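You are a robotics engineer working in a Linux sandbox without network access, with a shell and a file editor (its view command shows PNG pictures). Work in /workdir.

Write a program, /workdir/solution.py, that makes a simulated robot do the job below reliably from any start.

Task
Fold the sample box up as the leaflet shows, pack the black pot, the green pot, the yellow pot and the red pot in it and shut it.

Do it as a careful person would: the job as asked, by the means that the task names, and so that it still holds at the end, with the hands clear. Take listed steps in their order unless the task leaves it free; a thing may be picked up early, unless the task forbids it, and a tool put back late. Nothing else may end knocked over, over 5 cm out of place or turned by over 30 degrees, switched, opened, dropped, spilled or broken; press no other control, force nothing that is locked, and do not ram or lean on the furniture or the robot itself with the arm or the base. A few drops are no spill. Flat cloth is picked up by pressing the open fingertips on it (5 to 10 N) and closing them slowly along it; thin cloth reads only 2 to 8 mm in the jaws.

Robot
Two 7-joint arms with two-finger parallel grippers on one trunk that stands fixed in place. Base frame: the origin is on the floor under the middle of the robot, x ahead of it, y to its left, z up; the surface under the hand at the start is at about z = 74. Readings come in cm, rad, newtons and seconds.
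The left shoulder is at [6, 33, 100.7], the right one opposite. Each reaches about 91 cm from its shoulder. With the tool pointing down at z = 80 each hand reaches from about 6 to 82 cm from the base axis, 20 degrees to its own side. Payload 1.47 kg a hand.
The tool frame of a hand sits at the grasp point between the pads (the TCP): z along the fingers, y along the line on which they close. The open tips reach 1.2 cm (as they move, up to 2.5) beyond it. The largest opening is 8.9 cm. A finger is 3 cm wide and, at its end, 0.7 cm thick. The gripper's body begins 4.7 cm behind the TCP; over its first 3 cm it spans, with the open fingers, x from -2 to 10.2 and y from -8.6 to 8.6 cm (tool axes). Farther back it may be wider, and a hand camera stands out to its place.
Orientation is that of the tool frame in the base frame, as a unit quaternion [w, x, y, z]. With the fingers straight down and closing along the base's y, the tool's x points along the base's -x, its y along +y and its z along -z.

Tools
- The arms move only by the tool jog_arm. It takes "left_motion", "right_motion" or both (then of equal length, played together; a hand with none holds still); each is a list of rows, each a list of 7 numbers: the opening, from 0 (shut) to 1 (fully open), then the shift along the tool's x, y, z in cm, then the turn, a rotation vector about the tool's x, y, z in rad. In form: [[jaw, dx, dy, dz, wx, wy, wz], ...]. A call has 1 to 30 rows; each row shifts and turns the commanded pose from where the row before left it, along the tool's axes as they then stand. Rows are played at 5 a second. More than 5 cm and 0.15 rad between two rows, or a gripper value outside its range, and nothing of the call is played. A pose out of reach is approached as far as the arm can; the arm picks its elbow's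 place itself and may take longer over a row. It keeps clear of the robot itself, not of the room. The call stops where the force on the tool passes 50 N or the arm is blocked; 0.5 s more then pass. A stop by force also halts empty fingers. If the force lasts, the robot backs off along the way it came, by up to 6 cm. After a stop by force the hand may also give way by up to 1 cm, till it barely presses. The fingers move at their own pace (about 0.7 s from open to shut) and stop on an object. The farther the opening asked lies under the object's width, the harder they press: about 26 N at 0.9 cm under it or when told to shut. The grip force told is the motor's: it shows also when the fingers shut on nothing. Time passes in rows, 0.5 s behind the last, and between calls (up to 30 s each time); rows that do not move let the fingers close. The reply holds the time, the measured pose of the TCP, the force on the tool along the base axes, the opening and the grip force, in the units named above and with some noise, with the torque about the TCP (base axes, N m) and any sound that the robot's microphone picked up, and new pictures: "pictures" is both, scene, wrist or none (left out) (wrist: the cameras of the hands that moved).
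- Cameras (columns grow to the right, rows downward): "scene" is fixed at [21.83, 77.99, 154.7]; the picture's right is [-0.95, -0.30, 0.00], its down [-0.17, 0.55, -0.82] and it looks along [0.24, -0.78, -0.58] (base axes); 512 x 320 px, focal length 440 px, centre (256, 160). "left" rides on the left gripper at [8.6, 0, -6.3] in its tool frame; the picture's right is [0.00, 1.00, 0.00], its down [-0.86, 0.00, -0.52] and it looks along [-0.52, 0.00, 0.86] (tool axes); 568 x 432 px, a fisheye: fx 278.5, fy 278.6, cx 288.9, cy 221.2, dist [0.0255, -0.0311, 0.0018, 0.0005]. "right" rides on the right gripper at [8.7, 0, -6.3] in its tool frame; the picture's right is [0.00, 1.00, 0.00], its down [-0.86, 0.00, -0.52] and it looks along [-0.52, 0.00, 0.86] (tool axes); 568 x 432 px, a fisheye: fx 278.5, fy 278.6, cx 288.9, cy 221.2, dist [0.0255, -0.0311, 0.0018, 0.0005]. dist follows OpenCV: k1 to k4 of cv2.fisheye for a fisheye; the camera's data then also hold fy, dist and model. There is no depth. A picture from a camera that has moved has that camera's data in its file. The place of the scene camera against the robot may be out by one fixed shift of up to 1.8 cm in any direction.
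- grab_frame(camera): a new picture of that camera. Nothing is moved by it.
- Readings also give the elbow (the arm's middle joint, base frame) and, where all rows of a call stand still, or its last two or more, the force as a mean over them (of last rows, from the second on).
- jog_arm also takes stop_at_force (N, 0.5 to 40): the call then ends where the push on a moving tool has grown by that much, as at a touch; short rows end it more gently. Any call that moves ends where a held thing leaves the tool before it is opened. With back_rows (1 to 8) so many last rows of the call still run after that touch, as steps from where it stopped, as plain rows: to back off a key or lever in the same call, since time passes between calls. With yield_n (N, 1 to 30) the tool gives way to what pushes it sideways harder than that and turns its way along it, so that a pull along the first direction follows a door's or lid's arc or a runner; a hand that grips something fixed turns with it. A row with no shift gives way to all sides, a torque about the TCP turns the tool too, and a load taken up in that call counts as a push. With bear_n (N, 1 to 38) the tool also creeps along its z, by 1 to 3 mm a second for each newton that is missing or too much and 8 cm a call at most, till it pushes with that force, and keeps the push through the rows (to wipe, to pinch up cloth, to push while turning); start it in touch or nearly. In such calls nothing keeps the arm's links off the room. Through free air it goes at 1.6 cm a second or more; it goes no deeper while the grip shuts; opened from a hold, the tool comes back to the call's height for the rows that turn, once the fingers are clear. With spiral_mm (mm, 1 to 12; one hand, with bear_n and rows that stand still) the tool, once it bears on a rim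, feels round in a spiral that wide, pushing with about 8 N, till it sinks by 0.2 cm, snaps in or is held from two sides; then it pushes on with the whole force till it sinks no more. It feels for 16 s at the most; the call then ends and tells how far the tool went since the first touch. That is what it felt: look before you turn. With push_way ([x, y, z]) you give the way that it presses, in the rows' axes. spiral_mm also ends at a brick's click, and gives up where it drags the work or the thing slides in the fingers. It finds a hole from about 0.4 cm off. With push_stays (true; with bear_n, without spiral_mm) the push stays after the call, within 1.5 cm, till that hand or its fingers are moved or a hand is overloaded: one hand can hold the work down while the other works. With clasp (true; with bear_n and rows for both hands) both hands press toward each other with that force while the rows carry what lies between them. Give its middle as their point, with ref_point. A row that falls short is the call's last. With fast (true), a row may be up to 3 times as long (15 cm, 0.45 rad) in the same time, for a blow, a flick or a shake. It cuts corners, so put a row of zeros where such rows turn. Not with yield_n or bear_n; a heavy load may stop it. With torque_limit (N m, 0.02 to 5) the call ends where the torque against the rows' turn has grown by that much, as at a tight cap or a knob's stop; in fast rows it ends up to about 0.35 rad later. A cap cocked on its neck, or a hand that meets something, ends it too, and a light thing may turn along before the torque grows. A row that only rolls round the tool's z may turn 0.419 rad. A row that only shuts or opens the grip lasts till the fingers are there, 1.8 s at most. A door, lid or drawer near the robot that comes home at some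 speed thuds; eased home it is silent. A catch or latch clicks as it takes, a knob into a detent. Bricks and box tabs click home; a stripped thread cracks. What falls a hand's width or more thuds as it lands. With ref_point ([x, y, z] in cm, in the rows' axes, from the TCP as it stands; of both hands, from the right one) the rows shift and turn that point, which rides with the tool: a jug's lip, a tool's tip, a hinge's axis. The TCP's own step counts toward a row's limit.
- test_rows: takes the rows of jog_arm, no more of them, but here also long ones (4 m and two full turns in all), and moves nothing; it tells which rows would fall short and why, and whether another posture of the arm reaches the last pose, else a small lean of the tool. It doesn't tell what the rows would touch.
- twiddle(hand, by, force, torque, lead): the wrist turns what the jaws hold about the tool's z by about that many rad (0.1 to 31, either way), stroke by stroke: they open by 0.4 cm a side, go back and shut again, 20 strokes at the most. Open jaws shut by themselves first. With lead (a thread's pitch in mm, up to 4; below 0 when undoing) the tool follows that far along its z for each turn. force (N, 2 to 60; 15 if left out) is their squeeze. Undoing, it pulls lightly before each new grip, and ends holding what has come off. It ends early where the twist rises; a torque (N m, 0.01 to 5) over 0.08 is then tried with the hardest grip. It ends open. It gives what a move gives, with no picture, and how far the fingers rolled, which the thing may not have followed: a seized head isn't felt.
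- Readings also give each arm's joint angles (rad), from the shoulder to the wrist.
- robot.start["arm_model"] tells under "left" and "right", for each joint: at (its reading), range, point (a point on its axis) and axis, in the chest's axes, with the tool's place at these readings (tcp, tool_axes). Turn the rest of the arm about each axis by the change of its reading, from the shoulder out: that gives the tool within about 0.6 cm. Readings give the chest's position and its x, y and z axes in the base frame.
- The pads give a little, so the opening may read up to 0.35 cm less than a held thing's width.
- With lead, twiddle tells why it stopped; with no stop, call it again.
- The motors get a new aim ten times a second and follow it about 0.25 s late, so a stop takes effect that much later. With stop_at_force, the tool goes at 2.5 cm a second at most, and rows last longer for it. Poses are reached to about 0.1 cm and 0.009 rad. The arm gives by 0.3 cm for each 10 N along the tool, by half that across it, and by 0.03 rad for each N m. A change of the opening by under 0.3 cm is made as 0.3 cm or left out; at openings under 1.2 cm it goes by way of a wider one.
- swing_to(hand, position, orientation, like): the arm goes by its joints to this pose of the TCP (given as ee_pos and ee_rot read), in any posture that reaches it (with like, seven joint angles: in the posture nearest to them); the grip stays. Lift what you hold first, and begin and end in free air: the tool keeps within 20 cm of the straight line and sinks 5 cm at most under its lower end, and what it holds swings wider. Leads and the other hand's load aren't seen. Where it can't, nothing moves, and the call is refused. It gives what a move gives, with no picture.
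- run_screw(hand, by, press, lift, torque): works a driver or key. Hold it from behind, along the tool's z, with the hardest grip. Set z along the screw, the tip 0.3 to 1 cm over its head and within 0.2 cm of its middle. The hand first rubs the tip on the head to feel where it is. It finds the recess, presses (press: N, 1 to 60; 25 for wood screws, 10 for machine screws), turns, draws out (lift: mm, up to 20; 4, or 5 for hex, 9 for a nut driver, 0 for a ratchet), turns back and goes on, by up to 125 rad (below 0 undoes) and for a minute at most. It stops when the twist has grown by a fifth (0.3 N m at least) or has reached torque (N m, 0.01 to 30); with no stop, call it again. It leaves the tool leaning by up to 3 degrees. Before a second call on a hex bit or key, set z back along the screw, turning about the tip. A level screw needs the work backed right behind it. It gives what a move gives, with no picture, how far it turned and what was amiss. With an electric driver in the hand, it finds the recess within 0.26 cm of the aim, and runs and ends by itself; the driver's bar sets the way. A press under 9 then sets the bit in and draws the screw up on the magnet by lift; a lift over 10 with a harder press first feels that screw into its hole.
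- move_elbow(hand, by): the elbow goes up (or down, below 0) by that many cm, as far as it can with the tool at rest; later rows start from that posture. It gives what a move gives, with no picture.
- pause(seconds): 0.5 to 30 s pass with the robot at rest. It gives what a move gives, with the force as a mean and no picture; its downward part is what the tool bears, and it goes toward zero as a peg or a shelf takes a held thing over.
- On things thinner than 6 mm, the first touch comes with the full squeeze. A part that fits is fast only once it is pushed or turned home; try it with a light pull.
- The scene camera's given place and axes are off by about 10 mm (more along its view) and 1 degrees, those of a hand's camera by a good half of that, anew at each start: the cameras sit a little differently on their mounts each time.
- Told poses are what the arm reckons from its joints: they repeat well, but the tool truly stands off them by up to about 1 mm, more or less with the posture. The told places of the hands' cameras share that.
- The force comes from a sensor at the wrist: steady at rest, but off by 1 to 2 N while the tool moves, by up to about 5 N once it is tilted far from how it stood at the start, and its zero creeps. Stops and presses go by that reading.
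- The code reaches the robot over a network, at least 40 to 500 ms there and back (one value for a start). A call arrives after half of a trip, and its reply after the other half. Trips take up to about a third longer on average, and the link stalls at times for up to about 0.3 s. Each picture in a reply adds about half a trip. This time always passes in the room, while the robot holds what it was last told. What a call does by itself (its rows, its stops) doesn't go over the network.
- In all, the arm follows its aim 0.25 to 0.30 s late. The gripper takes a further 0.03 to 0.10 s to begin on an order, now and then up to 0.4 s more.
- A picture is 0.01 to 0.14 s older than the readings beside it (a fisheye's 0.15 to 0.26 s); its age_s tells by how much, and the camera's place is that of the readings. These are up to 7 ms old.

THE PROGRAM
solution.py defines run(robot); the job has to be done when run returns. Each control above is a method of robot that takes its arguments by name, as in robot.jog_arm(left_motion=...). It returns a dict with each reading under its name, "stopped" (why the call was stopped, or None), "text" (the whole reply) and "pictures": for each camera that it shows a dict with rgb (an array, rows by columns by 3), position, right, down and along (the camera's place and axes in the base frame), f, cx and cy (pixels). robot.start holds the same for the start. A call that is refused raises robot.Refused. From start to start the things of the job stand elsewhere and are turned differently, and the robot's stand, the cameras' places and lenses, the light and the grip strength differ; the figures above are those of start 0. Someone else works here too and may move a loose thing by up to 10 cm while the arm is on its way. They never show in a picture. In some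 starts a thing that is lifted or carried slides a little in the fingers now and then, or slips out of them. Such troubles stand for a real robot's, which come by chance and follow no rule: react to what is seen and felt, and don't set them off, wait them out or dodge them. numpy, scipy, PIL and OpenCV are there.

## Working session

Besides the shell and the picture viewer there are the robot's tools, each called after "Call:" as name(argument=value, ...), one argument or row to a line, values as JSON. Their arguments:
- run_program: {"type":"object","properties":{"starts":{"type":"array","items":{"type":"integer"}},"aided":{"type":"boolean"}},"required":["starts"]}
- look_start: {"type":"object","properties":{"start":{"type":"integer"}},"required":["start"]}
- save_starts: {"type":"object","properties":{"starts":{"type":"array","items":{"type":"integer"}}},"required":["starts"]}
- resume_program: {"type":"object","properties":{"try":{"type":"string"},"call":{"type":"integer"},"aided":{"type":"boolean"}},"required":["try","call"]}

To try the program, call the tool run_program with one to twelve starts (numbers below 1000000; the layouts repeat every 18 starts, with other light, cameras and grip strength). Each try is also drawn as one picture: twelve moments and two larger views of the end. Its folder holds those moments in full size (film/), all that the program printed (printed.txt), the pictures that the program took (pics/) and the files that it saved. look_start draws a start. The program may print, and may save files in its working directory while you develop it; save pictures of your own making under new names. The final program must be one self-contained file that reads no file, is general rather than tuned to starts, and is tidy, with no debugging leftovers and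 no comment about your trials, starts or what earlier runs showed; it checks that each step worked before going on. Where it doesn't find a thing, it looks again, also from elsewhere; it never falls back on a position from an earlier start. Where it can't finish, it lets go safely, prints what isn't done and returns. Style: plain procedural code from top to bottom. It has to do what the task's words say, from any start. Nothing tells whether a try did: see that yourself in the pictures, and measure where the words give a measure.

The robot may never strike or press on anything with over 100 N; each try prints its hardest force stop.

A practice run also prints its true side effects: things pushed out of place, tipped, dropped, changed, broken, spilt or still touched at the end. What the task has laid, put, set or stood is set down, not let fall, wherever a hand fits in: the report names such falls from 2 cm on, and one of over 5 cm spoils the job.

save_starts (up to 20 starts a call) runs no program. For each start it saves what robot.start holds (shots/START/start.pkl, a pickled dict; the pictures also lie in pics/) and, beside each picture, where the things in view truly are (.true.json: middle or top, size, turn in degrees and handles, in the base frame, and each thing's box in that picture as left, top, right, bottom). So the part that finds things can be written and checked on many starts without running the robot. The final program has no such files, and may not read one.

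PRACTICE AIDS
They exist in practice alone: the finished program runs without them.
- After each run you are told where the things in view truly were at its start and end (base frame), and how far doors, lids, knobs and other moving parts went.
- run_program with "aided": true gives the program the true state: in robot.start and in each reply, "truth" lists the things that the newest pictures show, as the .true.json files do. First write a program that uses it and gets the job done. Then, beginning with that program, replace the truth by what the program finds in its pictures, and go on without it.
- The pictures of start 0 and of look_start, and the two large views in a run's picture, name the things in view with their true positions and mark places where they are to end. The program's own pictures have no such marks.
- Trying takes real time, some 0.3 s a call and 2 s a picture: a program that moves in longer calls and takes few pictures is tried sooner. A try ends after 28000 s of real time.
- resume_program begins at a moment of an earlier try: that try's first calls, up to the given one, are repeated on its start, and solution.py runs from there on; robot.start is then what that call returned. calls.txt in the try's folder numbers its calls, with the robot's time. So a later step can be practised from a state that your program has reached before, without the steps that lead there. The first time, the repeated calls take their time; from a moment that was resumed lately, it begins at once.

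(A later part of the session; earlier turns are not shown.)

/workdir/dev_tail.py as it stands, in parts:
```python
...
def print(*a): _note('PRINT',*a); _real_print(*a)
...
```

Call:
run_program(
  starts=[404,406,410,416],
  aided=true,
)

```text
start 404: the program ran to its end; ended at 1066 s after 456 calls; force stops 0; side effects: none; picture: runs/082_start404/film.png
truly, at the start (base frame, cm): sample box middle [53.3, -1.5, 74.1], turned -5.0 degrees; black pot middle [71.9, 27.8, 75.2], turned 73.0 degrees; sample box inside top [53.3, -1.4, 74.3], turned -5.0 degrees; green pot middle [72.4, 18.6, 75.2], turned 83.0 degrees; yellow pot middle [70.5, 11.5, 75.2], turned -153.0 degrees; red pot middle [72.0, -6.2, 75.2], turned 126.0 degrees; sample box left lid wing middle [45.5, 21.5, 74.1], turned to 0.0 degrees (shut 90.0, open 0.0); sample box left back ear middle [43.6, 10.5, 74.1], turned to 0.0 degrees (shut 90.0, open 0.0); sample box front wall middle [52.3, -12.7, 74.1], turned to -0.0 degrees (shut 90.0, open 0.0); sample box left front ear middle [41.7, -11.8, 74.1], turned to -0.0 degrees (shut 90.0, open 0.0); sample box wall top middle [52.1, -15.6, 74.1], turned to -0.0 degrees (shut 90.0, open 0.0); sample box inner wall middle [51.8, -18.4, 74.1], turned to -0.0 degrees (shut 90.0, open 0.0); sample box lid middle [55.2, 20.3, 74.1], turned to 0.0 degrees (shut 90.0, open 0.0); sample box left side middle [42.6, -0.6, 74.1], turned to -0.0 degrees (shut 90.0, open 0.0); sample box back wall middle [54.2, 9.7, 74.1], turned to -0.0 degrees (shut 90.0, open 0.0); sample box lid flap middle [56.0, 30.5, 74.1], turned to 0.0 degrees (shut 90.0, open 0.0)
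truly, at the end (base frame, cm): sample box inside top [48.8, -6.0, 74.3], turned 0.0 degrees; sample box wall top middle [48.8, -14.6, 79.3], turned to 87.7 degrees (shut 90.0, open 0.0); sample box front wall middle [48.8, -14.9, 76.7], turned to 89.4 degrees (shut 90.0, open 0.0); sample box inner wall middle [48.8, -14.2, 76.8], turned to 91.5 degrees (shut 90.0, open 0.0); sample box lid flap middle [48.8, -13.7, 76.5], turned to 85.1 degrees (shut 90.0, open 0.0); sample box lid middle [48.8, -5.5, 78.9], turned to 94.6 degrees (shut 90.0, open 0.0); sample box left lid wing middle [41.2, -5.7, 76.9], turned to 93.5 degrees (shut 90.0, open 0.0); sample box left side middle [40.6, -6.2, 76.7], turned to 89.7 degrees (shut 90.0, open 0.0); sample box right lid wing middle [56.3, -5.8, 76.9], turned to 96.2 degrees (shut 90.0, open 0.0); sample box right side middle [57.0, -6.2, 76.7], turned to 89.7 degrees (shut 90.0, open 0.0); sample box back wall middle [48.8, 2.6, 76.7], turned to 87.7 degrees (shut 90.0, open 0.0)
truly, parts that move: sample box left lid wing turns from 90 (shut) to 0 (open) degrees: 0 at the start, -0.1 to 163 on the way, 93.5 at the end; sample box left back ear turns from 90 (shut) to 0 (open) degrees: 0 at the start, -21.5 to 164 on the way, 90 at the end; sample box front wall turns from 90 (shut) to 0 (open) degrees: -0 at the start, -0.1 to 90.5 on the way, 89.4 at the end; sample box left front ear turns from 90 (shut) to 0 (open) degrees: -0 at the start, -21.6 to 162.1 on the way, 89.6 at the end; sample box wall top turns from 90 (shut) to 0 (open) degrees: -0 at the start, -0.1 to 89.5 on the way, 87.7 at the end; sample box inner wall turns from 90 (shut) to 0 (open) degrees: -0 at the start, -0 to 130.3 on the way, 91.5 at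 the end; sample box lid turns from 90 (shut) to 0 (open) degrees: 0 at the start, -0.4 to 94.6 on the way, 94.6 at the end; sample box left side turns from 90 (shut) to 0 (open) degrees: -0 at the start, -0.1 to 143.9 on the way, 89.7 at the end
PRELUDE (53.8, -18, -30) [ 54.  -18.2 -30. ] {'red': [72.0, -22.0], 'black': [72.0, 28.0], 'green': [66.0, 33.0], 'yellow': [72.0, 38.0]}
PRELUDE DONE, call 130
The box is folded, packed and shut.

start 406: the program ran to its end; ended at 1067 s after 430 calls; force stops 0; side effects: none; picture: runs/082_start406/film.png
truly, at the start (base frame, cm): sample box middle [44.6, 6.8, 74.1], turned -15.0 degrees; black pot middle [67.5, 26.3, 75.2], turned -176.0 degrees; sample box inside top [44.7, 7.0, 74.3], turned -15.0 degrees; green pot middle [66.8, 17.1, 75.2], turned -130.0 degrees; yellow pot middle [66.2, -0.7, 75.2], turned 104.0 degrees; red pot middle [65.8, -12.4, 75.2], turned 87.0 degrees; sample box inner wall middle [40.2, -9.6, 74.1], turned to -0.0 degrees (shut 90.0, open 0.0); sample box wall top middle [41.0, -6.8, 74.1], turned to -0.0 degrees (shut 90.0, open 0.0); sample box front wall middle [41.7, -4.0, 74.1], turned to -0.0 degrees (shut 90.0, open 0.0); sample box right front ear middle [52.0, -6.8, 74.1], turned to -0.0 degrees (shut 90.0, open 0.0); sample box left front ear middle [31.4, -1.2, 74.1], turned to -0.0 degrees (shut 90.0, open 0.0); sample box right side middle [55.0, 4.0, 74.1], turned to -0.0 degrees (shut 90.0, open 0.0); sample box lid middle [50.4, 28.0, 74.1], turned to 0.0 degrees (shut 90.0, open 0.0); sample box left lid wing middle [41.1, 30.8, 74.1], turned to 0.0 degrees (shut 90.0, open 0.0); sample box lid flap middle [53.0, 37.9, 74.1], turned to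 0.0 degrees (shut 90.0, open 0.0); sample box left side middle [34.3, 9.6, 74.1], turned to -0.0 degrees (shut 90.0, open 0.0)
truly, at the end (base frame, cm): sample box middle [44.7, -6.1, 74.1], turned 0.0 degrees; sample box inside top [44.7, -6.0, 74.3], turned 0.0 degrees; sample box wall top middle [44.8, -14.5, 79.3], turned to 87.7 degrees (shut 90.0, open 0.0); sample box front wall middle [44.8, -14.8, 76.7], turned to 89.4 degrees (shut 90.0, open 0.0); sample box inner wall middle [44.8, -14.1, 76.8], turned to 91.5 degrees (shut 90.0, open 0.0); sample box lid flap middle [44.8, -13.6, 76.5], turned to 85.3 degrees (shut 90.0, open 0.0); sample box lid middle [44.7, -5.4, 78.9], turned to 94.5 degrees (shut 90.0, open 0.0); sample box left lid wing middle [37.2, -5.7, 76.9], turned to 95.8 degrees (shut 90.0, open 0.0); sample box left side middle [36.6, -6.1, 76.7], turned to 89.7 degrees (shut 90.0, open 0.0); sample box right lid wing middle [52.3, -5.7, 76.9], turned to 93.7 degrees (shut 90.0, open 0.0); sample box right side middle [52.9, -6.1, 76.7], turned to 89.7 degrees (shut 90.0, open 0.0); sample box back wall middle [44.7, 2.6, 76.7], turned to 87.8 degrees (shut 90.0, open 0.0)
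truly, parts that move: sample box inner wall turns from 90 (shut) to 0 (open) degrees: -0 at the start, -0 to 132 on the way, 91.5 at the end; sample box wall top turns from 90 (shut) to 0 (open) degrees: -0 at the start, -0.2 to 89.4 on the way, 87.7 at the end; sample box front wall turns from 90 (shut) to 0 (open) degrees: -0 at the start, -0.1 to 90.5 on the way, 89.4 at the end; sample box right front ear turns from 90 (shut) to 0 (open) degrees: -0 at the start, -26.3 to 161.4 on the way, 89.6 at the end; sample box left front ear turns from 90 (shut) to 0 (open) degrees: -0 at the start, -22.1 to 161.9 on the way, 89.6 at the end; sample box right side turns from 90 (shut) to 0 (open) degrees: -0 at the start, -0 to 145.6 on the way, 89.7 at the end; sample box lid turns from 90 (shut) to 0 (open) degrees: 0 at the start, -0.2 to 94.5 on the way, 94.5 at the end; sample box left lid wing turns from 90 (shut) to 0 (open) degrees: 0 at the start, -0.1 to 166.3 on the way, 95.8 at the end
PRELUDE (41.5, -19, 36) [ 41.3 -19.1  36.4] {'green': [67.0, 17.0], 'black': [67.0, 26.0], 'red': [66.0, -12.0], 'yellow': [66.0, -1.0]}
PRELUDE DONE, call 70
The box is folded, packed and shut.

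start 410: the program ran to its end; ended at 1184 s after 414 calls; force stops 0; side effects: none; picture: runs/082_start410/film.png
truly, at the start (base frame, cm): sample box middle [50.5, -0.4, 74.1], turned 39.0 degrees; black pot middle [69.9, 11.7, 75.2], turned -139.0 degrees; sample box inside top [50.4, -0.3, 74.3], turned 39.0 degrees; green pot middle [70.6, 4.1, 75.2], turned 155.0 degrees; yellow pot middle [74.0, -8.3, 75.2], turned 20.0 degrees; red pot middle [71.5, -14.5, 75.2], turned -86.0 degrees; sample box right lid wing middle [44.1, 23.0, 74.1], turned to 0.0 degrees (shut 90.0, open 0.0); sample box lid middle [36.7, 16.7, 74.1], turned to -0.0 degrees (shut 90.0, open 0.0); sample box back wall middle [43.4, 8.4, 74.1], turned to -0.0 degrees (shut 90.0, open 0.0); sample box right back ear middle [51.8, 15.0, 74.1], turned to 0.0 degrees (shut 90.0, open 0.0); sample box left front ear middle [49.2, -15.9, 74.1], turned to -0.0 degrees (shut 90.0, open 0.0); sample box lid flap middle [30.3, 24.7, 74.1], turned to -0.0 degrees (shut 90.0, open 0.0); sample box left side middle [42.1, -7.1, 74.1], turned to 0.0 degrees (shut 90.0, open 0.0); sample box left lid wing middle [29.0, 10.9, 74.1], turned to 0.0 degrees (shut 90.0, open 0.0); sample box left back ear middle [35.1, 1.6, 74.1], turned to 0.0 degrees (shut 90.0, open 0.0); sample box right side middle [58.8, 6.3, 74.1], turned to -0.0 degrees (shut 90.0, open 0.0)
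truly, at the end (base frame, cm): sample box inside top [49.5, -5.9, 74.3], turned -1.0 degrees; sample box wall top middle [49.3, -14.5, 79.3], turned to 88.0 degrees (shut 90.0, open 0.0); sample box front wall middle [49.3, -14.8, 76.7], turned to 89.4 degrees (shut 90.0, open 0.0); sample box inner wall middle [49.3, -14.1, 76.8], turned to 91.2 degrees (shut 90.0, open 0.0); sample box lid flap middle [49.3, -13.6, 76.5], turned to 85.4 degrees (shut 90.0, open 0.0); sample box lid middle [49.5, -5.4, 78.9], turned to 94.4 degrees (shut 90.0, open 0.0); sample box left lid wing middle [41.9, -5.5, 76.9], turned to 93.6 degrees (shut 90.0, open 0.0); sample box left side middle [41.3, -6.0, 76.7], turned to 89.7 degrees (shut 90.0, open 0.0); sample box right lid wing middle [57.0, -5.8, 76.9], turned to 95.1 degrees (shut 90.0, open 0.0); sample box right side middle [57.6, -6.3, 76.7], turned to 89.7 degrees (shut 90.0, open 0.0); sample box back wall middle [49.6, 2.6, 76.7], turned to 87.9 degrees (shut 90.0, open 0.0)
truly, parts that move: sample box right lid wing turns from 90 (shut) to 0 (open) degrees: 0 at the start, 0 to 164.5 on the way, 95.1 at the end; sample box lid turns from 90 (shut) to 0 (open) degrees: -0 at the start, -0.4 to 94.4 on the way, 94.4 at the end; sample box back wall turns from 90 (shut) to 0 (open) degrees: -0 at the start, -0.7 to 90.5 on the way, 87.9 at the end; sample box right back ear turns from 90 (shut) to 0 (open) degrees: 0 at the start, -27.8 to 162.5 on the way, 91 at the end; sample box left front ear turns from 90 (shut) to 0 (open) degrees: -0 at the start, -28.2 to 163 on the way, 89.6 at the end; sample box lid flap turns from 90 (shut) to 0 (open) degrees: -0 at the start, -0 to 127 on the way, 85.4 at the end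; sample box left side turns from 90 (shut) to 0 (open) degrees: 0 at the start, -0.1 to 146.7 on the way, 89.7 at the end; sample box left lid wing turns from 90 (shut) to 0 (open) degrees: 0 at the start, -0.1 to 161.7 on the way, 93.6 at the end
PRELUDE (47.8, 12, -30) [ 47.9  12.  -30.3] {'black': [70.0, 12.0], 'green': [72.0, 19.0], 'red': [72.0, -14.0], 'yellow': [74.0, -8.0]}
PRELUDE DONE, call 78
The box is folded, packed and shut.

start 416: the program ran to its end; ended at 1149 s after 473 calls; force stops 0; side effects: none; picture: runs/082_start416/film.png
truly, at the start (base frame, cm): sample box middle [46.2, -13.4, 74.1], turned 0.0 degrees; black pot middle [69.9, -6.7, 75.2], turned -136.0 degrees; sample box inside top [46.2, -13.3, 74.3], turned 0.0 degrees; green pot middle [63.2, -4.7, 75.2], turned 101.0 degrees; yellow pot middle [64.3, -19.2, 75.2], turned -63.0 degrees; red pot middle [73.7, -26.8, 75.2], turned -101.0 degrees; sample box lid middle [46.3, 8.5, 74.1], turned to 0.0 degrees (shut 90.0, open 0.0); sample box inner wall middle [46.2, -30.4, 74.1], turned to -0.0 degrees (shut 90.0, open 0.0); sample box wall top middle [46.2, -27.5, 74.1], turned to -0.0 degrees (shut 90.0, open 0.0); sample box lid flap middle [46.3, 18.7, 74.1], turned to 0.0 degrees (shut 90.0, open 0.0); sample box left lid wing middle [36.6, 8.9, 74.1], turned to 0.0 degrees (shut 90.0, open 0.0); sample box front wall middle [46.2, -24.7, 74.1], turned to -0.0 degrees (shut 90.0, open 0.0); sample box right lid wing middle [56.0, 8.8, 74.1], turned to 0.0 degrees (shut 90.0, open 0.0); sample box left front ear middle [35.5, -24.7, 74.1], turned to -0.0 degrees (shut 90.0, open 0.0); sample box back wall middle [46.3, -2.2, 74.1], turned to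 -0.0 degrees (shut 90.0, open 0.0); sample box left back ear middle [35.6, -2.2, 74.1], turned to 0.0 degrees (shut 90.0, open 0.0)
truly, at the end (base frame, cm): sample box inside top [49.2, -5.8, 74.3], turned -1.0 degrees; sample box wall top middle [49.1, -14.3, 79.3], turned to 88.7 degrees (shut 90.0, open 0.0); sample box front wall middle [49.1, -14.6, 76.7], turned to 89.4 degrees (shut 90.0, open 0.0); sample box inner wall middle [49.1, -13.9, 76.7], turned to 90.5 degrees (shut 90.0, open 0.0); sample box lid flap middle [49.1, -13.4, 76.5], turned to 85.1 degrees (shut 90.0, open 0.0); sample box lid middle [49.2, -5.2, 78.9], turned to 94.6 degrees (shut 90.0, open 0.0); sample box left lid wing middle [41.7, -5.4, 76.9], turned to 95.2 degrees (shut 90.0, open 0.0); sample box left side middle [41.0, -5.8, 76.7], turned to 89.7 degrees (shut 90.0, open 0.0); sample box right lid wing middle [56.7, -5.6, 76.9], turned to 95.4 degrees (shut 90.0, open 0.0); sample box right side middle [57.4, -6.0, 76.7], turned to 89.7 degrees (shut 90.0, open 0.0); sample box back wall middle [49.3, 2.8, 76.7], turned to 87.7 degrees (shut 90.0, open 0.0)
truly, parts that move: sample box lid turns from 90 (shut) to 0 (open) degrees: 0 at the start, -0.4 to 94.6 on the way, 94.6 at the end; sample box inner wall turns from 90 (shut) to 0 (open) degrees: -0 at the start, -0 to 131.7 on the way, 90.5 at the end; sample box wall top turns from 90 (shut) to 0 (open) degrees: -0 at the start, -0.4 to 90.2 on the way, 88.7 at the end; sample box lid flap turns from 90 (shut) to 0 (open) degrees: 0 at the start, 0 to 121.9 on the way, 85.1 at the end; sample box left lid wing turns from 90 (shut) to 0 (open) degrees: 0 at the start, -0.1 to 165.3 on the way, 95.2 at the end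; sample box front wall turns from 90 (shut) to 0 (open) degrees: -0 at the start, -0.1 to 90.5 on the way, 89.4 at the end; sample box right lid wing turns from 90 (shut) to 0 (open) degrees: 0 at the start, -0.1 to 166.4 on the way, 95.4 at the end; sample box left front ear turns from 90 (shut) to 0 (open) degrees: -0 at the start, -21.5 to 163.5 on the way, 89.6 at the end
PRELUDE (53.8, -20, -5) [ 54.1 -20.1  -4.7] {'green': [72.0, 1.0], 'black': [72.0, 9.0], 'red': [74.0, -27.0], 'yellow': [72.0, -17.0]}
PRELUDE DONE, call 142
The box is folded, packed and shut.
```

```bash
cd /workdir && rm -rf src_v8 && cp -r src src_v8 && cat src/*.py > solution.py && python -m pyflakes solution.py; python -m pycodestyle --max-line-length=120 solution.py 2>&1 | head; wc -l solution.py; grep -nE "truth|pickle|open\(|import |start [0-9]|trial|debug|_note" solution.py; python3 - <<'EOF'
import ast,re
s=open('solution.py').read(); t=ast.parse(s)
names=[n.name for n in t.body if isinstance(n,ast.FunctionDef)]+[x.id for n in t.body if isinstance(n,ast.Assign) for x in ast.walk(n.targets[0]) if isinstance(x,ast.Name)]
print('unused:',[n for n in names if len(re.findall(r'\b'+n+r'\b',s))<2]); print('triple blank lines:',len(re.findall(r'\n\n\n\n',s)))
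print('defs without two blank lines:',[m[1] for m in re.finditer(r'[^\n]\n\n?def (\w+)',s) if '# ---' not in s[max(0,m.start()-90):m.start()+1]])
EOF
ls runs | sed 's/.*start//' | sort -n | uniq | tail -3
```

```text
python3.13: No module named pycodestyle
1343 solution.py
9:from contextlib import suppress
10:from itertools import product
12:import cv2
13:import numpy as np
14:from scipy.optimize import least_squares
15:from scipy.spatial.transform import Rotation
unused: []
triple blank lines: 0
defs without two blank lines: []
408
410
416
python3.13: No module named pyflakes
```

Call:
run_program(
  starts=[504,505,506,507,508,509,510,511,512,513,514,515],
)

```text
start 504: the program ran to its end; ended at 948 s after 358 calls; force stops 0; side effects: none; picture: runs/083_start504/film.png
truly, at the start (base frame, cm): sample box middle [45.7, -18.4, 74.1], turned -165.0 degrees; black pot middle [66.4, -24.6, 75.2], turned 146.0 degrees; sample box inside top [45.8, -18.6, 74.3], turned -165.0 degrees; green pot middle [64.5, 5.4, 75.2], turned -21.0 degrees; yellow pot middle [66.0, -0.9, 75.2], turned -92.0 degrees; red pot middle [62.6, -13.9, 75.2], turned -84.0 degrees; sample box right side middle [35.4, -21.2, 74.1], turned to -0.0 degrees (shut 90.0, open 0.0); sample box right back ear middle [38.3, -32.0, 74.1], turned to 0.0 degrees (shut 90.0, open 0.0); sample box back wall middle [48.7, -29.3, 74.1], turned to -0.0 degrees (shut 90.0, open 0.0); sample box inner wall middle [41.3, -2.1, 74.1], turned to -0.0 degrees (shut 90.0, open 0.0); sample box right front ear middle [32.5, -10.4, 74.1], turned to -0.0 degrees (shut 90.0, open 0.0); sample box front wall middle [42.8, -7.6, 74.1], turned to -0.0 degrees (shut 90.0, open 0.0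); sample box wall top middle [42.0, -4.8, 74.1], turned to -0.0 degrees (shut 90.0, open 0.0); sample box left side middle [56.1, -15.6, 74.1], turned to -0.0 degrees (shut 90.0, open 0.0); sample box left front ear middle [53.1, -4.8, 74.1], turned to -0.0 degrees (shut 90.0, open 0.0); sample box left back ear middle [59.0, -26.4, 74.1], turned to 0.0 degrees (shut 90.0, open 0.0)
truly, at the end (base frame, cm): sample box inside top [44.3, 5.8, 74.3], turned -179.0 degrees; sample box wall top middle [44.2, 14.4, 79.3], turned to 87.7 degrees (shut 90.0, open 0.0); sample box front wall middle [44.2, 14.7, 76.7], turned to 89.4 degrees (shut 90.0, open 0.0); sample box inner wall middle [44.3, 14.0, 76.8], turned to 91.5 degrees (shut 90.0, open 0.0); sample box lid flap middle [44.3, 13.5, 76.5], turned to 85.1 degrees (shut 90.0, open 0.0); sample box lid middle [44.4, 5.3, 78.9], turned to 94.6 degrees (shut 90.0, open 0.0); sample box right lid wing middle [36.8, 5.5, 76.9], turned to 94.9 degrees (shut 90.0, open 0.0); sample box right side middle [36.2, 5.9, 76.7], turned to 89.7 degrees (shut 90.0, open 0.0); sample box left lid wing middle [51.9, 5.7, 76.9], turned to 93.6 degrees (shut 90.0, open 0.0); sample box left side middle [52.5, 6.1, 76.7], turned to 89.7 degrees (shut 90.0, open 0.0); sample box back wall middle [44.5, -2.7, 76.7], turned to 87.7 degrees (shut 90.0, open 0.0)
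truly, parts that move: sample box right side turns from 90 (shut) to 0 (open) degrees: -0 at the start, -0.1 to 143 on the way, 89.7 at the end; sample box right back ear turns from 90 (shut) to 0 (open) degrees: 0 at the start, -19.1 to 163.7 on the way, 90.9 at the end; sample box back wall turns from 90 (shut) to 0 (open) degrees: -0 at the start, -0.8 to 90.5 on the way, 87.7 at the end; sample box inner wall turns from 90 (shut) to 0 (open) degrees: -0 at the start, -0 to 129.3 on the way, 91.5 at the end; sample box right front ear turns from 90 (shut) to 0 (open) degrees: -0 at the start, -19.2 to 163.4 on the way, 89.6 at the end; sample box front wall turns from 90 (shut) to 0 (open) degrees: -0 at the start, -0.1 to 90.5 on the way, 89.4 at the end; sample box wall top turns from 90 (shut) to 0 (open) degrees: -0 at the start, -0.3 to 89.5 on the way, 87.7 at the end; sample box left side turns from 90 (shut) to 0 (open) degrees: -0 at the start, -0 to 145.5 on the way, 89.7 at the end
put_aside: the red pot was not caught
The box is folded, packed and shut.

start 505: the program ran to its end; ended at 1004 s after 406 calls; force stops 0; side effects: none; picture: runs/083_start505/film.png
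truly, at the start (base frame, cm): sample box middle [34.7, -13.6, 74.1], turned -6.0 degrees; black pot middle [54.8, -4.4, 75.2], turned -26.0 degrees; sample box inside top [34.8, -13.5, 74.3], turned -6.0 degrees; green pot middle [50.2, 19.9, 75.2], turned 35.0 degrees; yellow pot middle [55.1, 7.9, 75.2], turned -29.0 degrees; red pot middle [54.4, -12.2, 75.2], turned 117.0 degrees; sample box right front ear middle [44.3, -25.9, 74.1], turned to -0.0 degrees (shut 90.0, open 0.0); sample box wall top middle [33.3, -27.7, 74.1], turned to -0.0 degrees (shut 90.0, open 0.0); sample box front wall middle [33.6, -24.8, 74.1], turned to -0.0 degrees (shut 90.0, open 0.0); sample box right side middle [45.4, -14.7, 74.1], turned to -0.0 degrees (shut 90.0, open 0.0); sample box inner wall middle [33.0, -30.5, 74.1], turned to -0.0 degrees (shut 90.0, open 0.0); sample box lid flap middle [38.0, 18.4, 74.1], turned to 0.0 degrees (shut 90.0, open 0.0); sample box lid middle [37.0, 8.2, 74.1], turned to 0.0 degrees (shut 90.0, open 0.0); sample box left lid wing middle [27.4, 9.5, 74.1], turned to 0.0 degrees (shut 90.0, open 0.0); sample box right lid wing middle [46.6, 7.5, 74.1], turned to 0.0 degrees (shut 90.0, open 0.0); sample box left front ear middle [23.0, -23.7, 74.1], turned to -0.0 degrees (shut 90.0, open 0.0)
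truly, at the end (base frame, cm): sample box inside top [39.6, -5.8, 74.3], turned 0.0 degrees; sample box wall top middle [39.6, -14.3, 79.3], turned to 88.7 degrees (shut 90.0, open 0.0); sample box front wall middle [39.6, -14.7, 76.7], turned to 89.4 degrees (shut 90.0, open 0.0); sample box inner wall middle [39.6, -13.9, 76.7], turned to 90.5 degrees (shut 90.0, open 0.0); sample box lid flap middle [39.6, -13.5, 76.5], turned to 85.4 degrees (shut 90.0, open 0.0); sample box lid middle [39.6, -5.3, 78.9], turned to 94.4 degrees (shut 90.0, open 0.0); sample box left lid wing middle [32.0, -5.6, 76.9], turned to 92.3 degrees (shut 90.0, open 0.0); sample box left side middle [31.4, -6.0, 76.7], turned to 89.8 degrees (shut 90.0, open 0.0); sample box right lid wing middle [47.1, -5.5, 76.9], turned to 94.9 degrees (shut 90.0, open 0.0); sample box right side middle [47.8, -5.9, 76.7], turned to 89.6 degrees (shut 90.0, open 0.0); sample box back wall middle [39.5, 2.8, 76.7], turned to 87.9 degrees (shut 90.0, open 0.0); sample box leaflet middle [71.0, 1.9, 87.3], turned -91.0 degrees
truly, parts that move: sample box right front ear turns from 90 (shut) to 0 (open) degrees: -0 at the start, -26.7 to 161.7 on the way, 89.6 at the end; sample box wall top turns from 90 (shut) to 0 (open) degrees: -0 at the start, -0 to 90.2 on the way, 88.7 at the end; sample box front wall turns from 90 (shut) to 0 (open) degrees: -0 at the start, -0.2 to 90.6 on the way, 89.4 at the end; sample box right side turns from 90 (shut) to 0 (open) degrees: -0 at the start, -0 to 145.7 on the way, 89.6 at the end; sample box inner wall turns from 90 (shut) to 0 (open) degrees: -0 at the start, -0 to 131.2 on the way, 90.5 at the end; sample box lid flap turns from 90 (shut) to 0 (open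) degrees: 0 at the start, 0 to 123.6 on the way, 85.4 at the end; sample box lid turns from 90 (shut) to 0 (open) degrees: 0 at the start, -0.7 to 94.4 on the way, 94.4 at the end; sample box left lid wing turns from 90 (shut) to 0 (open) degrees: 0 at the start, -0.1 to 160.6 on the way, 92.3 at the end
The box is folded, packed and shut.

start 506: the program ran to its end; ended at 925 s after 372 calls; force stops 0; side effects: none; picture: runs/083_start506/film.png
truly, at the start (base frame, cm): sample box middle [46.2, -13.4, 74.1], turned 0.0 degrees; black pot middle [69.9, -6.7, 75.2], turned -136.0 degrees; sample box inside top [46.2, -13.3, 74.3], turned 0.0 degrees; green pot middle [63.2, -4.7, 75.2], turned 101.0 degrees; yellow pot middle [64.3, -19.2, 75.2], turned -63.0 degrees; red pot middle [73.7, -26.8, 75.2], turned -101.0 degrees; sample box inner wall middle [46.2, -30.4, 74.1], turned to -0.0 degrees (shut 90.0, open 0.0); sample box wall top middle [46.2, -27.5, 74.1], turned to -0.0 degrees (shut 90.0, open 0.0); sample box front wall middle [46.2, -24.7, 74.1], turned to -0.0 degrees (shut 90.0, open 0.0); sample box right front ear middle [56.9, -24.7, 74.1], turned to -0.0 degrees (shut 90.0, open 0.0); sample box left front ear middle [35.5, -24.7, 74.1], turned to -0.0 degrees (shut 90.0, open 0.0); sample box left lid wing middle [36.6, 8.9, 74.1], turned to 0.0 degrees (shut 90.0, open 0.0); sample box left back ear middle [35.6, -2.2, 74.1], turned to 0.0 degrees (shut 90.0, open 0.0); sample box lid middle [46.3, 8.5, 74.1], turned to 0.0 degrees (shut 90.0, open 0.0); sample box back wall middle [46.3, -2.2, 74.1], turned to -0.0 degrees (shut 90.0, open 0.0); sample box right side middle [57.0, -13.4, 74.1], turned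 to -0.0 degrees (shut 90.0, open 0.0)
truly, at the end (base frame, cm): sample box inside top [49.2, -5.8, 74.3], turned -1.0 degrees; sample box wall top middle [49.1, -14.3, 79.3], turned to 88.1 degrees (shut 90.0, open 0.0); sample box front wall middle [49.1, -14.6, 76.7], turned to 89.4 degrees (shut 90.0, open 0.0); sample box inner wall middle [49.1, -13.9, 76.8], turned to 91.1 degrees (shut 90.0, open 0.0); sample box lid flap middle [49.1, -13.5, 76.5], turned to 85.2 degrees (shut 90.0, open 0.0); sample box lid middle [49.2, -5.2, 78.9], turned to 94.5 degrees (shut 90.0, open 0.0); sample box left side middle [41.1, -5.9, 76.7], turned to 89.7 degrees (shut 90.0, open 0.0); sample box right lid wing middle [56.8, -5.6, 76.9], turned to 94.8 degrees (shut 90.0, open 0.0); sample box right side middle [57.4, -6.0, 76.7], turned to 89.7 degrees (shut 90.0, open 0.0); sample box back wall middle [49.3, 2.8, 76.7], turned to 87.8 degrees (shut 90.0, open 0.0)
truly, parts that move: sample box inner wall turns from 90 (shut) to 0 (open) degrees: -0 at the start, -0 to 132.4 on the way, 91.1 at the end; sample box wall top turns from 90 (shut) to 0 (open) degrees: -0 at the start, -0.1 to 89.9 on the way, 88.1 at the end; sample box front wall turns from 90 (shut) to 0 (open) degrees: -0 at the start, -0.1 to 90.5 on the way, 89.4 at the end; sample box right front ear turns from 90 (shut) to 0 (open) degrees: -0 at the start, -27 to 162.3 on the way, 89.6 at the end; sample box left front ear turns from 90 (shut) to 0 (open) degrees: -0 at the start, -25.4 to 161.6 on the way, 89.6 at the end; sample box left lid wing turns from 90 (shut) to 0 (open) degrees: 0 at the start, -0.1 to 159.9 on the way, 91.9 at the end; sample box left back ear turns from 90 (shut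) to 0 (open) degrees: 0 at the start, -25.4 to 164.6 on the way, 91.9 at the end; sample box lid turns from 90 (shut) to 0 (open) degrees: 0 at the start, -0.3 to 94.5 on the way, 94.5 at the end
The box is folded, packed and shut.

start 507: the program ran to its end; ended at 1021 s after 359 calls; force stops 0; side effects: none; picture: runs/083_start507/film.png
truly, at the start (base frame, cm): sample box middle [35.7, -0.2, 74.1], turned -160.0 degrees; black pot middle [55.9, 1.4, 75.2], turned 150.0 degrees; sample box inside top [35.7, -0.4, 74.3], turned -160.0 degrees; green pot middle [58.6, 11.6, 75.2], turned -14.0 degrees; yellow pot middle [54.6, 21.2, 75.2], turned 19.0 degrees; red pot middle [58.2, -12.2, 75.2], turned 171.0 degrees; sample box back wall middle [39.5, -10.8, 74.1], turned to -0.0 degrees (shut 90.0, open 0.0); sample box left back ear middle [49.6, -7.0, 74.1], turned to 0.0 degrees (shut 90.0, open 0.0); sample box lid middle [43.2, -20.8, 74.1], turned to 0.0 degrees (shut 90.0, open 0.0); sample box left lid wing middle [52.4, -17.8, 74.1], turned to 0.0 degrees (shut 90.0, open 0.0); sample box left side middle [45.7, 3.5, 74.1], turned to -0.0 degrees (shut 90.0, open 0.0); sample box right back ear middle [29.5, -14.4, 74.1], turned to 0.0 degrees (shut 90.0, open 0.0); sample box left front ear middle [41.8, 14.0, 74.1], turned to -0.0 degrees (shut 90.0, open 0.0); sample box right lid wing middle [34.3, -24.5, 74.1], turned to 0.0 degrees (shut 90.0, open 0.0); sample box lid flap middle [46.8, -30.4, 74.1], turned to 0.0 degrees (shut 90.0, open 0.0); sample box right side middle [25.6, -3.9, 74.1], turned to -0.0 degrees (shut 90.0, open 0.0)
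truly, at the end (base frame, cm): sample box middle [39.8, 5.8, 74.1], turned -179.0 degrees; sample box inside top [39.8, 5.6, 74.3], turned -179.0 degrees; sample box wall top middle [39.7, 14.2, 79.3], turned to 88.1 degrees (shut 90.0, open 0.0); sample box front wall middle [39.7, 14.5, 76.7], turned to 89.4 degrees (shut 90.0, open 0.0); sample box inner wall middle [39.7, 13.8, 76.8], turned to 91.1 degrees (shut 90.0, open 0.0); sample box lid flap middle [39.7, 13.3, 76.5], turned to 85.1 degrees (shut 90.0, open 0.0); sample box lid middle [39.8, 5.1, 78.9], turned to 94.6 degrees (shut 90.0, open 0.0); sample box right side middle [31.6, 5.7, 76.7], turned to 89.7 degrees (shut 90.0, open 0.0); sample box left lid wing middle [47.3, 5.4, 76.9], turned to 94.9 degrees (shut 90.0, open 0.0); sample box left side middle [47.9, 5.9, 76.7], turned to 89.7 degrees (shut 90.0, open 0.0); sample box back wall middle [39.9, -2.9, 76.7], turned to 87.7 degrees (shut 90.0, open 0.0); sample box leaflet middle [73.8, 9.3, 87.3], turned -90.0 degrees
truly, parts that move: sample box back wall turns from 90 (shut) to 0 (open) degrees: -0 at the start, -0.8 to 90.5 on the way, 87.7 at the end; sample box left back ear turns from 90 (shut) to 0 (open) degrees: 0 at the start, -26.3 to 161.1 on the way, 90.4 at the end; sample box lid turns from 90 (shut) to 0 (open) degrees: 0 at the start, -0.4 to 94.6 on the way, 94.6 at the end; sample box left lid wing turns from 90 (shut) to 0 (open) degrees: 0 at the start, -0.1 to 163.8 on the way, 94.9 at the end; sample box left side turns from 90 (shut) to 0 (open) degrees: -0 at the start, -0 to 145.6 on the way, 89.7 at the end; sample box right back ear turns from 90 (shut) to 0 (open) degrees: 0 at the start, -21 to 165.3 on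 the way, 92.8 at the end; sample box left front ear turns from 90 (shut) to 0 (open) degrees: -0 at the start, -26.4 to 162.4 on the way, 89.6 at the end; sample box right lid wing turns from 90 (shut) to 0 (open) degrees: 0 at the start, -0.1 to 160.5 on the way, 93.1 at the end
The box is folded, packed and shut.

start 508: the program ran to its end; ended at 892 s after 379 calls; force stops 0; side effects: none; picture: runs/083_start508/film.png
truly, at the start (base frame, cm): sample box middle [39.1, -7.7, 74.1], turned -4.0 degrees; black pot middle [57.5, 8.1, 75.2], turned -38.0 degrees; sample box inside top [39.1, -7.5, 74.3], turned -4.0 degrees; green pot middle [49.9, -28.2, 75.2], turned -153.0 degrees; yellow pot middle [56.9, -6.9, 75.2], turned -82.0 degrees; red pot middle [57.3, -14.6, 75.2], turned -52.0 degrees; sample box lid middle [40.7, 14.2, 74.1], turned to 0.0 degrees (shut 90.0, open 0.0); sample box right lid wing middle [50.4, 13.8, 74.1], turned to 0.0 degrees (shut 90.0, open 0.0); sample box back wall middle [39.9, 3.5, 74.1], turned to -0.0 degrees (shut 90.0, open 0.0); sample box lid flap middle [41.4, 24.4, 74.1], turned to 0.0 degrees (shut 90.0, open 0.0); sample box right back ear middle [50.6, 2.7, 74.1], turned to 0.0 degrees (shut 90.0, open 0.0); sample box left lid wing middle [31.1, 15.2, 74.1], turned to 0.0 degrees (shut 90.0, open 0.0); sample box left back ear middle [29.3, 4.2, 74.1], turned to 0.0 degrees (shut 90.0, open 0.0); sample box inner wall middle [37.9, -24.6, 74.1], turned to -0.0 degrees (shut 90.0, open 0.0); sample box wall top middle [38.1, -21.8, 74.1], turned to -0.0 degrees (shut 90.0, open 0.0); sample box right side middle [49.8, -8.5, 74.1], turned to -0.0 degrees (shut 90.0, open 0.0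)
truly, at the end (base frame, cm): sample box inside top [39.7, -7.8, 74.3], turned -3.0 degrees; sample box wall top middle [39.3, -16.3, 79.3], turned to 88.5 degrees (shut 90.0, open 0.0); sample box front wall middle [39.3, -16.6, 76.7], turned to 89.4 degrees (shut 90.0, open 0.0); sample box inner wall middle [39.3, -15.9, 76.8], turned to 90.7 degrees (shut 90.0, open 0.0); sample box lid flap middle [39.3, -15.4, 76.5], turned to 85.1 degrees (shut 90.0, open 0.0); sample box lid middle [39.8, -7.2, 78.9], turned to 94.6 degrees (shut 90.0, open 0.0); sample box left side middle [31.6, -7.5, 76.7], turned to 89.7 degrees (shut 90.0, open 0.0); sample box right lid wing middle [47.3, -7.9, 76.9], turned to 94.3 degrees (shut 90.0, open 0.0); sample box right side middle [47.9, -8.4, 76.7], turned to 89.7 degrees (shut 90.0, open 0.0); sample box back wall middle [40.2, 0.8, 76.7], turned to 87.7 degrees (shut 90.0, open 0.0); sample box leaflet middle [73.0, -4.5, 87.3], turned -94.0 degrees
truly, parts that move: sample box lid turns from 90 (shut) to 0 (open) degrees: 0 at the start, -1 to 94.6 on the way, 94.6 at the end; sample box right lid wing turns from 90 (shut) to 0 (open) degrees: 0 at the start, 0 to 164.6 on the way, 94.3 at the end; sample box back wall turns from 90 (shut) to 0 (open) degrees: -0 at the start, -0.5 to 90.5 on the way, 87.7 at the end; sample box lid flap turns from 90 (shut) to 0 (open) degrees: 0 at the start, 0 to 122.6 on the way, 85.1 at the end; sample box right back ear turns from 90 (shut) to 0 (open) degrees: 0 at the start, -19.2 to 162.1 on the way, 90.1 at the end; sample box left lid wing turns from 90 (shut) to 0 (open) degrees: 0 at the start, -0.1 to 164.7 on the way, 94.3 at the end; sample box left back ear turns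 from 90 (shut) to 0 (open) degrees: 0 at the start, -21.9 to 163.9 on the way, 90 at the end; sample box inner wall turns from 90 (shut) to 0 (open) degrees: -0 at the start, -0 to 128.7 on the way, 90.7 at the end
The box is folded, packed and shut.

start 509: the program ran to its end; ended at 861 s after 356 calls; force stops 0; side effects: none; picture: runs/083_start509/film.png
truly, at the start (base frame, cm): sample box middle [44.7, -10.9, 74.1], turned 10.0 degrees; black pot middle [58.7, -27.6, 75.2], turned -53.0 degrees; sample box inside top [44.7, -10.7, 74.3], turned 10.0 degrees; green pot middle [63.7, -5.5, 75.2], turned -119.0 degrees; yellow pot middle [67.7, -15.5, 75.2], turned -81.0 degrees; red pot middle [63.7, 9.7, 75.2], turned 36.0 degrees; sample box inner wall middle [47.8, -27.6, 74.1], turned to -0.0 degrees (shut 90.0, open 0.0); sample box wall top middle [47.3, -24.8, 74.1], turned to -0.0 degrees (shut 90.0, open 0.0); sample box front wall middle [46.7, -22.0, 74.1], turned to -0.0 degrees (shut 90.0, open 0.0); sample box left front ear middle [36.2, -23.9, 74.1], turned to -0.0 degrees (shut 90.0, open 0.0); sample box lid middle [40.8, 10.7, 74.1], turned to 0.0 degrees (shut 90.0, open 0.0); sample box right lid wing middle [50.2, 12.7, 74.1], turned to 0.0 degrees (shut 90.0, open 0.0); sample box lid flap middle [38.9, 20.7, 74.1], turned to 0.0 degrees (shut 90.0, open 0.0); sample box back wall middle [42.7, 0.1, 74.1], turned to -0.0 degrees (shut 90.0, open 0.0); sample box right front ear middle [57.3, -20.1, 74.1], turned to -0.0 degrees (shut 90.0, open 0.0); sample box right back ear middle [53.2, 2.0, 74.1], turned to 0.0 degrees (shut 90.0, open 0.0)
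truly, at the end (base frame, cm): sample box middle [44.0, -5.9, 74.1], turned 0.0 degrees; sample box inside top [44.0, -5.7, 74.3], turned 0.0 degrees; sample box wall top middle [44.0, -14.2, 79.3], turned to 87.4 degrees (shut 90.0, open 0.0); sample box front wall middle [44.0, -14.6, 76.7], turned to 89.4 degrees (shut 90.0, open 0.0); sample box inner wall middle [44.0, -13.9, 76.8], turned to 91.8 degrees (shut 90.0, open 0.0); sample box lid flap middle [44.0, -13.4, 76.5], turned to 85.1 degrees (shut 90.0, open 0.0); sample box lid middle [44.0, -5.2, 78.9], turned to 94.6 degrees (shut 90.0, open 0.0); sample box left lid wing middle [36.5, -5.4, 76.9], turned to 94.4 degrees (shut 90.0, open 0.0); sample box left side middle [35.9, -5.9, 76.7], turned to 89.7 degrees (shut 90.0, open 0.0); sample box right lid wing middle [51.6, -5.4, 76.9], turned to 93.8 degrees (shut 90.0, open 0.0); sample box right side middle [52.2, -5.9, 76.7], turned to 89.7 degrees (shut 90.0, open 0.0); sample box back wall middle [44.0, 2.9, 76.7], turned to 87.7 degrees (shut 90.0, open 0.0)
truly, parts that move: sample box inner wall turns from 90 (shut) to 0 (open) degrees: -0 at the start, -0 to 132 on the way, 91.8 at the end; sample box wall top turns from 90 (shut) to 0 (open) degrees: -0 at the start, -0 to 89.3 on the way, 87.4 at the end; sample box front wall turns from 90 (shut) to 0 (open) degrees: -0 at the start, -0.1 to 90.6 on the way, 89.4 at the end; sample box left front ear turns from 90 (shut) to 0 (open) degrees: -0 at the start, -26.9 to 162.8 on the way, 89.6 at the end; sample box lid turns from 90 (shut) to 0 (open) degrees: 0 at the start, -0.2 to 94.6 on the way, 94.6 at the end; sample box right lid wing turns from 90 (shut) to 0 (open) degrees: 0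 at the start, 0 to 163.8 on the way, 93.8 at the end; sample box lid flap turns from 90 (shut) to 0 (open) degrees: 0 at the start, 0 to 121.5 on the way, 85.1 at the end; sample box back wall turns from 90 (shut) to 0 (open) degrees: -0 at the start, -0.8 to 90.5 on the way, 87.7 at the end
The box is folded, packed and shut.

start 510: the program ran to its end; ended at 858 s after 320 calls; force stops 0; side effects: none; picture: runs/083_start510/film.png
truly, at the start (base frame, cm): sample box middle [43.3, 0.1, 74.1], turned 0.0 degrees; black pot middle [64.6, 12.4, 75.2], turned 44.0 degrees; sample box inside top [43.3, 0.3, 74.3], turned 0.0 degrees; green pot middle [66.7, -5.2, 75.2], turned 45.0 degrees; yellow pot middle [63.0, -26.1, 75.2], turned 1.0 degrees; red pot middle [66.8, -14.3, 75.2], turned 59.0 degrees; sample box inner wall middle [43.3, -16.9, 74.1], turned to -0.0 degrees (shut 90.0, open 0.0); sample box wall top middle [43.3, -14.0, 74.1], turned to -0.0 degrees (shut 90.0, open 0.0); sample box front wall middle [43.3, -11.1, 74.1], turned to -0.0 degrees (shut 90.0, open 0.0); sample box lid middle [43.4, 22.0, 74.1], turned to 0.0 degrees (shut 90.0, open 0.0); sample box back wall middle [43.3, 11.3, 74.1], turned to -0.0 degrees (shut 90.0, open 0.0); sample box left front ear middle [32.6, -11.1, 74.1], turned to -0.0 degrees (shut 90.0, open 0.0); sample box right front ear middle [54.0, -11.2, 74.1], turned to -0.0 degrees (shut 90.0, open 0.0); sample box left lid wing middle [33.7, 22.4, 74.1], turned to 0.0 degrees (shut 90.0, open 0.0); sample box right lid wing middle [53.1, 22.3, 74.1], turned to 0.0 degrees (shut 90.0, open 0.0); sample box left back ear middle [32.6, 11.3, 74.1], turned to 0.0 degrees (shut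 90.0, open 0.0)
truly, at the end (base frame, cm): sample box inside top [43.6, 0.3, 74.3], turned -1.0 degrees; sample box wall top middle [43.5, -8.2, 79.3], turned to 87.4 degrees (shut 90.0, open 0.0); sample box front wall middle [43.5, -8.5, 76.7], turned to 89.4 degrees (shut 90.0, open 0.0); sample box inner wall middle [43.5, -7.8, 76.8], turned to 91.8 degrees (shut 90.0, open 0.0); sample box lid flap middle [43.6, -7.4, 76.5], turned to 85.2 degrees (shut 90.0, open 0.0); sample box lid middle [43.7, 0.8, 78.9], turned to 94.5 degrees (shut 90.0, open 0.0); sample box left lid wing middle [36.1, 0.7, 76.9], turned to 93.8 degrees (shut 90.0, open 0.0); sample box left side middle [35.5, 0.2, 76.7], turned to 89.7 degrees (shut 90.0, open 0.0); sample box right lid wing middle [51.2, 0.5, 76.9], turned to 94.1 degrees (shut 90.0, open 0.0); sample box right side middle [51.8, 0.0, 76.7], turned to 89.7 degrees (shut 90.0, open 0.0); sample box back wall middle [43.7, 8.9, 76.7], turned to 87.8 degrees (shut 90.0, open 0.0)
truly, parts that move: sample box inner wall turns from 90 (shut) to 0 (open) degrees: -0 at the start, -0 to 128.5 on the way, 91.8 at the end; sample box wall top turns from 90 (shut) to 0 (open) degrees: -0 at the start, -0.1 to 89.4 on the way, 87.4 at the end; sample box front wall turns from 90 (shut) to 0 (open) degrees: -0 at the start, -0.1 to 90.6 on the way, 89.4 at the end; sample box lid turns from 90 (shut) to 0 (open) degrees: 0 at the start, -0.4 to 94.5 on the way, 94.5 at the end; sample box back wall turns from 90 (shut) to 0 (open) degrees: -0 at the start, -0.8 to 90.5 on the way, 87.8 at the end; sample box left front ear turns from 90 (shut) to 0 (open) degrees: -0 at the start, -19.4 to 165.7 on the way, 89.6 at the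 end; sample box right front ear turns from 90 (shut) to 0 (open) degrees: -0 at the start, -25.9 to 161.1 on the way, 89.6 at the end; sample box left lid wing turns from 90 (shut) to 0 (open) degrees: 0 at the start, -0.1 to 162.7 on the way, 93.8 at the end
The box is folded, packed and shut.

start 511: the program ran to its end; ended at 996 s after 352 calls; force stops 0; side effects: none; picture: runs/083_start511/film.png
truly, at the start (base frame, cm): sample box middle [39.3, -18.8, 74.1], turned -7.0 degrees; black pot middle [58.4, -6.6, 75.2], turned 31.0 degrees; sample box inside top [39.4, -18.6, 74.3], turned -7.0 degrees; green pot middle [60.9, 0.4, 75.2], turned 147.0 degrees; yellow pot middle [58.0, 14.6, 75.2], turned 101.0 degrees; red pot middle [61.5, -19.0, 75.2], turned 117.0 degrees; sample box lid flap middle [43.0, 13.2, 74.1], turned to 0.0 degrees (shut 90.0, open 0.0); sample box lid middle [41.8, 3.0, 74.1], turned to 0.0 degrees (shut 90.0, open 0.0); sample box right lid wing middle [51.5, 2.3, 74.1], turned to 0.0 degrees (shut 90.0, open 0.0); sample box left lid wing middle [32.3, 4.5, 74.1], turned to 0.0 degrees (shut 90.0, open 0.0); sample box front wall middle [38.1, -29.9, 74.1], turned to -0.0 degrees (shut 90.0, open 0.0); sample box right side middle [50.0, -20.0, 74.1], turned to -0.0 degrees (shut 90.0, open 0.0); sample box wall top middle [37.7, -32.8, 74.1], turned to -0.0 degrees (shut 90.0, open 0.0); sample box right front ear middle [48.7, -31.1, 74.1], turned to -0.0 degrees (shut 90.0, open 0.0); sample box back wall middle [40.6, -7.6, 74.1], turned to -0.0 degrees (shut 90.0, open 0.0); sample box left side middle [28.7, -17.5, 74.1], turned to -0.0 degrees (shut 90.0, open 0.0)
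truly, at the end (base frame, cm): sample box middle [40.3, -5.9, 74.1], turned -1.0 degrees; sample box inside top [40.3, -5.7, 74.3], turned -1.0 degrees; sample box wall top middle [40.2, -14.2, 79.3], turned to 87.7 degrees (shut 90.0, open 0.0); sample box front wall middle [40.2, -14.6, 76.7], turned to 89.4 degrees (shut 90.0, open 0.0); sample box inner wall middle [40.2, -13.9, 76.8], turned to 91.5 degrees (shut 90.0, open 0.0); sample box lid flap middle [40.2, -13.4, 76.5], turned to 85.3 degrees (shut 90.0, open 0.0); sample box lid middle [40.3, -5.2, 78.9], turned to 94.5 degrees (shut 90.0, open 0.0); sample box left lid wing middle [32.8, -5.4, 76.9], turned to 95.9 degrees (shut 90.0, open 0.0); sample box left side middle [32.1, -5.8, 76.7], turned to 89.7 degrees (shut 90.0, open 0.0); sample box right lid wing middle [47.8, -5.5, 76.9], turned to 94.7 degrees (shut 90.0, open 0.0); sample box right side middle [48.4, -6.0, 76.7], turned to 89.7 degrees (shut 90.0, open 0.0); sample box back wall middle [40.4, 2.9, 76.7], turned to 87.8 degrees (shut 90.0, open 0.0)
truly, parts that move: sample box lid flap turns from 90 (shut) to 0 (open) degrees: 0 at the start, 0 to 121.1 on the way, 85.3 at the end; sample box lid turns from 90 (shut) to 0 (open) degrees: 0 at the start, -0.3 to 94.5 on the way, 94.5 at the end; sample box right lid wing turns from 90 (shut) to 0 (open) degrees: 0 at the start, 0 to 163.3 on the way, 94.7 at the end; sample box left lid wing turns from 90 (shut) to 0 (open) degrees: 0 at the start, -0.1 to 165.3 on the way, 95.9 at the end; sample box front wall turns from 90 (shut) to 0 (open) degrees: -0 at the start, -0.1 to 90.5 on the way, 89.4 at the end; sample box right side turns from 90 (shut) to 0 (open) degrees: -0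 at the start, -0 to 145 on the way, 89.7 at the end; sample box wall top turns from 90 (shut) to 0 (open) degrees: -0 at the start, -0.1 to 89.5 on the way, 87.7 at the end; sample box right front ear turns from 90 (shut) to 0 (open) degrees: -0 at the start, -24.6 to 165.3 on the way, 89.6 at the end
The box is folded, packed and shut.

start 512: the program ran to its end; ended at 948 s after 382 calls; force stops 0; side effects: none; picture: runs/083_start512/film.png
truly, at the start (base frame, cm): sample box middle [53.3, -1.5, 74.1], turned -5.0 degrees; black pot middle [71.9, 27.8, 75.2], turned 73.0 degrees; sample box inside top [53.3, -1.4, 74.3], turned -5.0 degrees; green pot middle [72.4, 18.6, 75.2], turned 83.0 degrees; yellow pot middle [70.5, 11.5, 75.2], turned -153.0 degrees; red pot middle [72.0, -6.2, 75.2], turned 126.0 degrees; sample box inner wall middle [51.8, -18.4, 74.1], turned to -0.0 degrees (shut 90.0, open 0.0); sample box wall top middle [52.1, -15.6, 74.1], turned to -0.0 degrees (shut 90.0, open 0.0); sample box front wall middle [52.3, -12.7, 74.1], turned to -0.0 degrees (shut 90.0, open 0.0); sample box right front ear middle [63.0, -13.7, 74.1], turned to -0.0 degrees (shut 90.0, open 0.0); sample box left front ear middle [41.7, -11.8, 74.1], turned to -0.0 degrees (shut 90.0, open 0.0); sample box right side middle [64.0, -2.4, 74.1], turned to -0.0 degrees (shut 90.0, open 0.0); sample box left side middle [42.6, -0.6, 74.1], turned to -0.0 degrees (shut 90.0, open 0.0); sample box left lid wing middle [45.5, 21.5, 74.1], turned to 0.0 degrees (shut 90.0, open 0.0); sample box left back ear middle [43.6, 10.5, 74.1], turned to 0.0 degrees (shut 90.0, open 0.0); sample box lid middle [55.2, 20.3, 74.1], turned to 0.0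 degrees (shut 90.0, open 0.0)
truly, at the end (base frame, cm): sample box inside top [49.0, -5.9, 74.3], turned 0.0 degrees; sample box wall top middle [49.0, -14.4, 79.3], turned to 87.9 degrees (shut 90.0, open 0.0); sample box front wall middle [49.0, -14.8, 76.7], turned to 89.4 degrees (shut 90.0, open 0.0); sample box inner wall middle [49.0, -14.0, 76.8], turned to 91.3 degrees (shut 90.0, open 0.0); sample box lid flap middle [49.0, -13.6, 76.5], turned to 85.1 degrees (shut 90.0, open 0.0); sample box lid middle [49.0, -5.4, 78.9], turned to 94.6 degrees (shut 90.0, open 0.0); sample box left side middle [40.8, -6.1, 76.7], turned to 89.7 degrees (shut 90.0, open 0.0); sample box right lid wing middle [56.6, -5.6, 76.9], turned to 93.1 degrees (shut 90.0, open 0.0); sample box right side middle [57.2, -6.1, 76.7], turned to 89.7 degrees (shut 90.0, open 0.0); sample box back wall middle [49.0, 2.7, 76.7], turned to 87.7 degrees (shut 90.0, open 0.0)
truly, parts that move: sample box inner wall turns from 90 (shut) to 0 (open) degrees: -0 at the start, -0 to 130.7 on the way, 91.3 at the end; sample box wall top turns from 90 (shut) to 0 (open) degrees: -0 at the start, -0.1 to 89.9 on the way, 87.9 at the end; sample box front wall turns from 90 (shut) to 0 (open) degrees: -0 at the start, -0.1 to 90.5 on the way, 89.4 at the end; sample box right front ear turns from 90 (shut) to 0 (open) degrees: -0 at the start, -27.1 to 160.9 on the way, 89.6 at the end; sample box left front ear turns from 90 (shut) to 0 (open) degrees: -0 at the start, -21.5 to 162.7 on the way, 89.6 at the end; sample box right side turns from 90 (shut) to 0 (open) degrees: -0 at the start, -0 to 145.9 on the way, 89.7 at the end; sample box left side turns from 90 (shut) to 0 (open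) degrees: -0 at the start, -0.1 to 143.8 on the way, 89.7 at the end; sample box left lid wing turns from 90 (shut) to 0 (open) degrees: 0 at the start, -0.1 to 160.5 on the way, 92 at the end
pack_pot: the green pot was not caught
The box is folded, packed and shut.

start 513: the program ran to its end; ended at 894 s after 372 calls; force stops 0; side effects: none; picture: runs/083_start513/film.png
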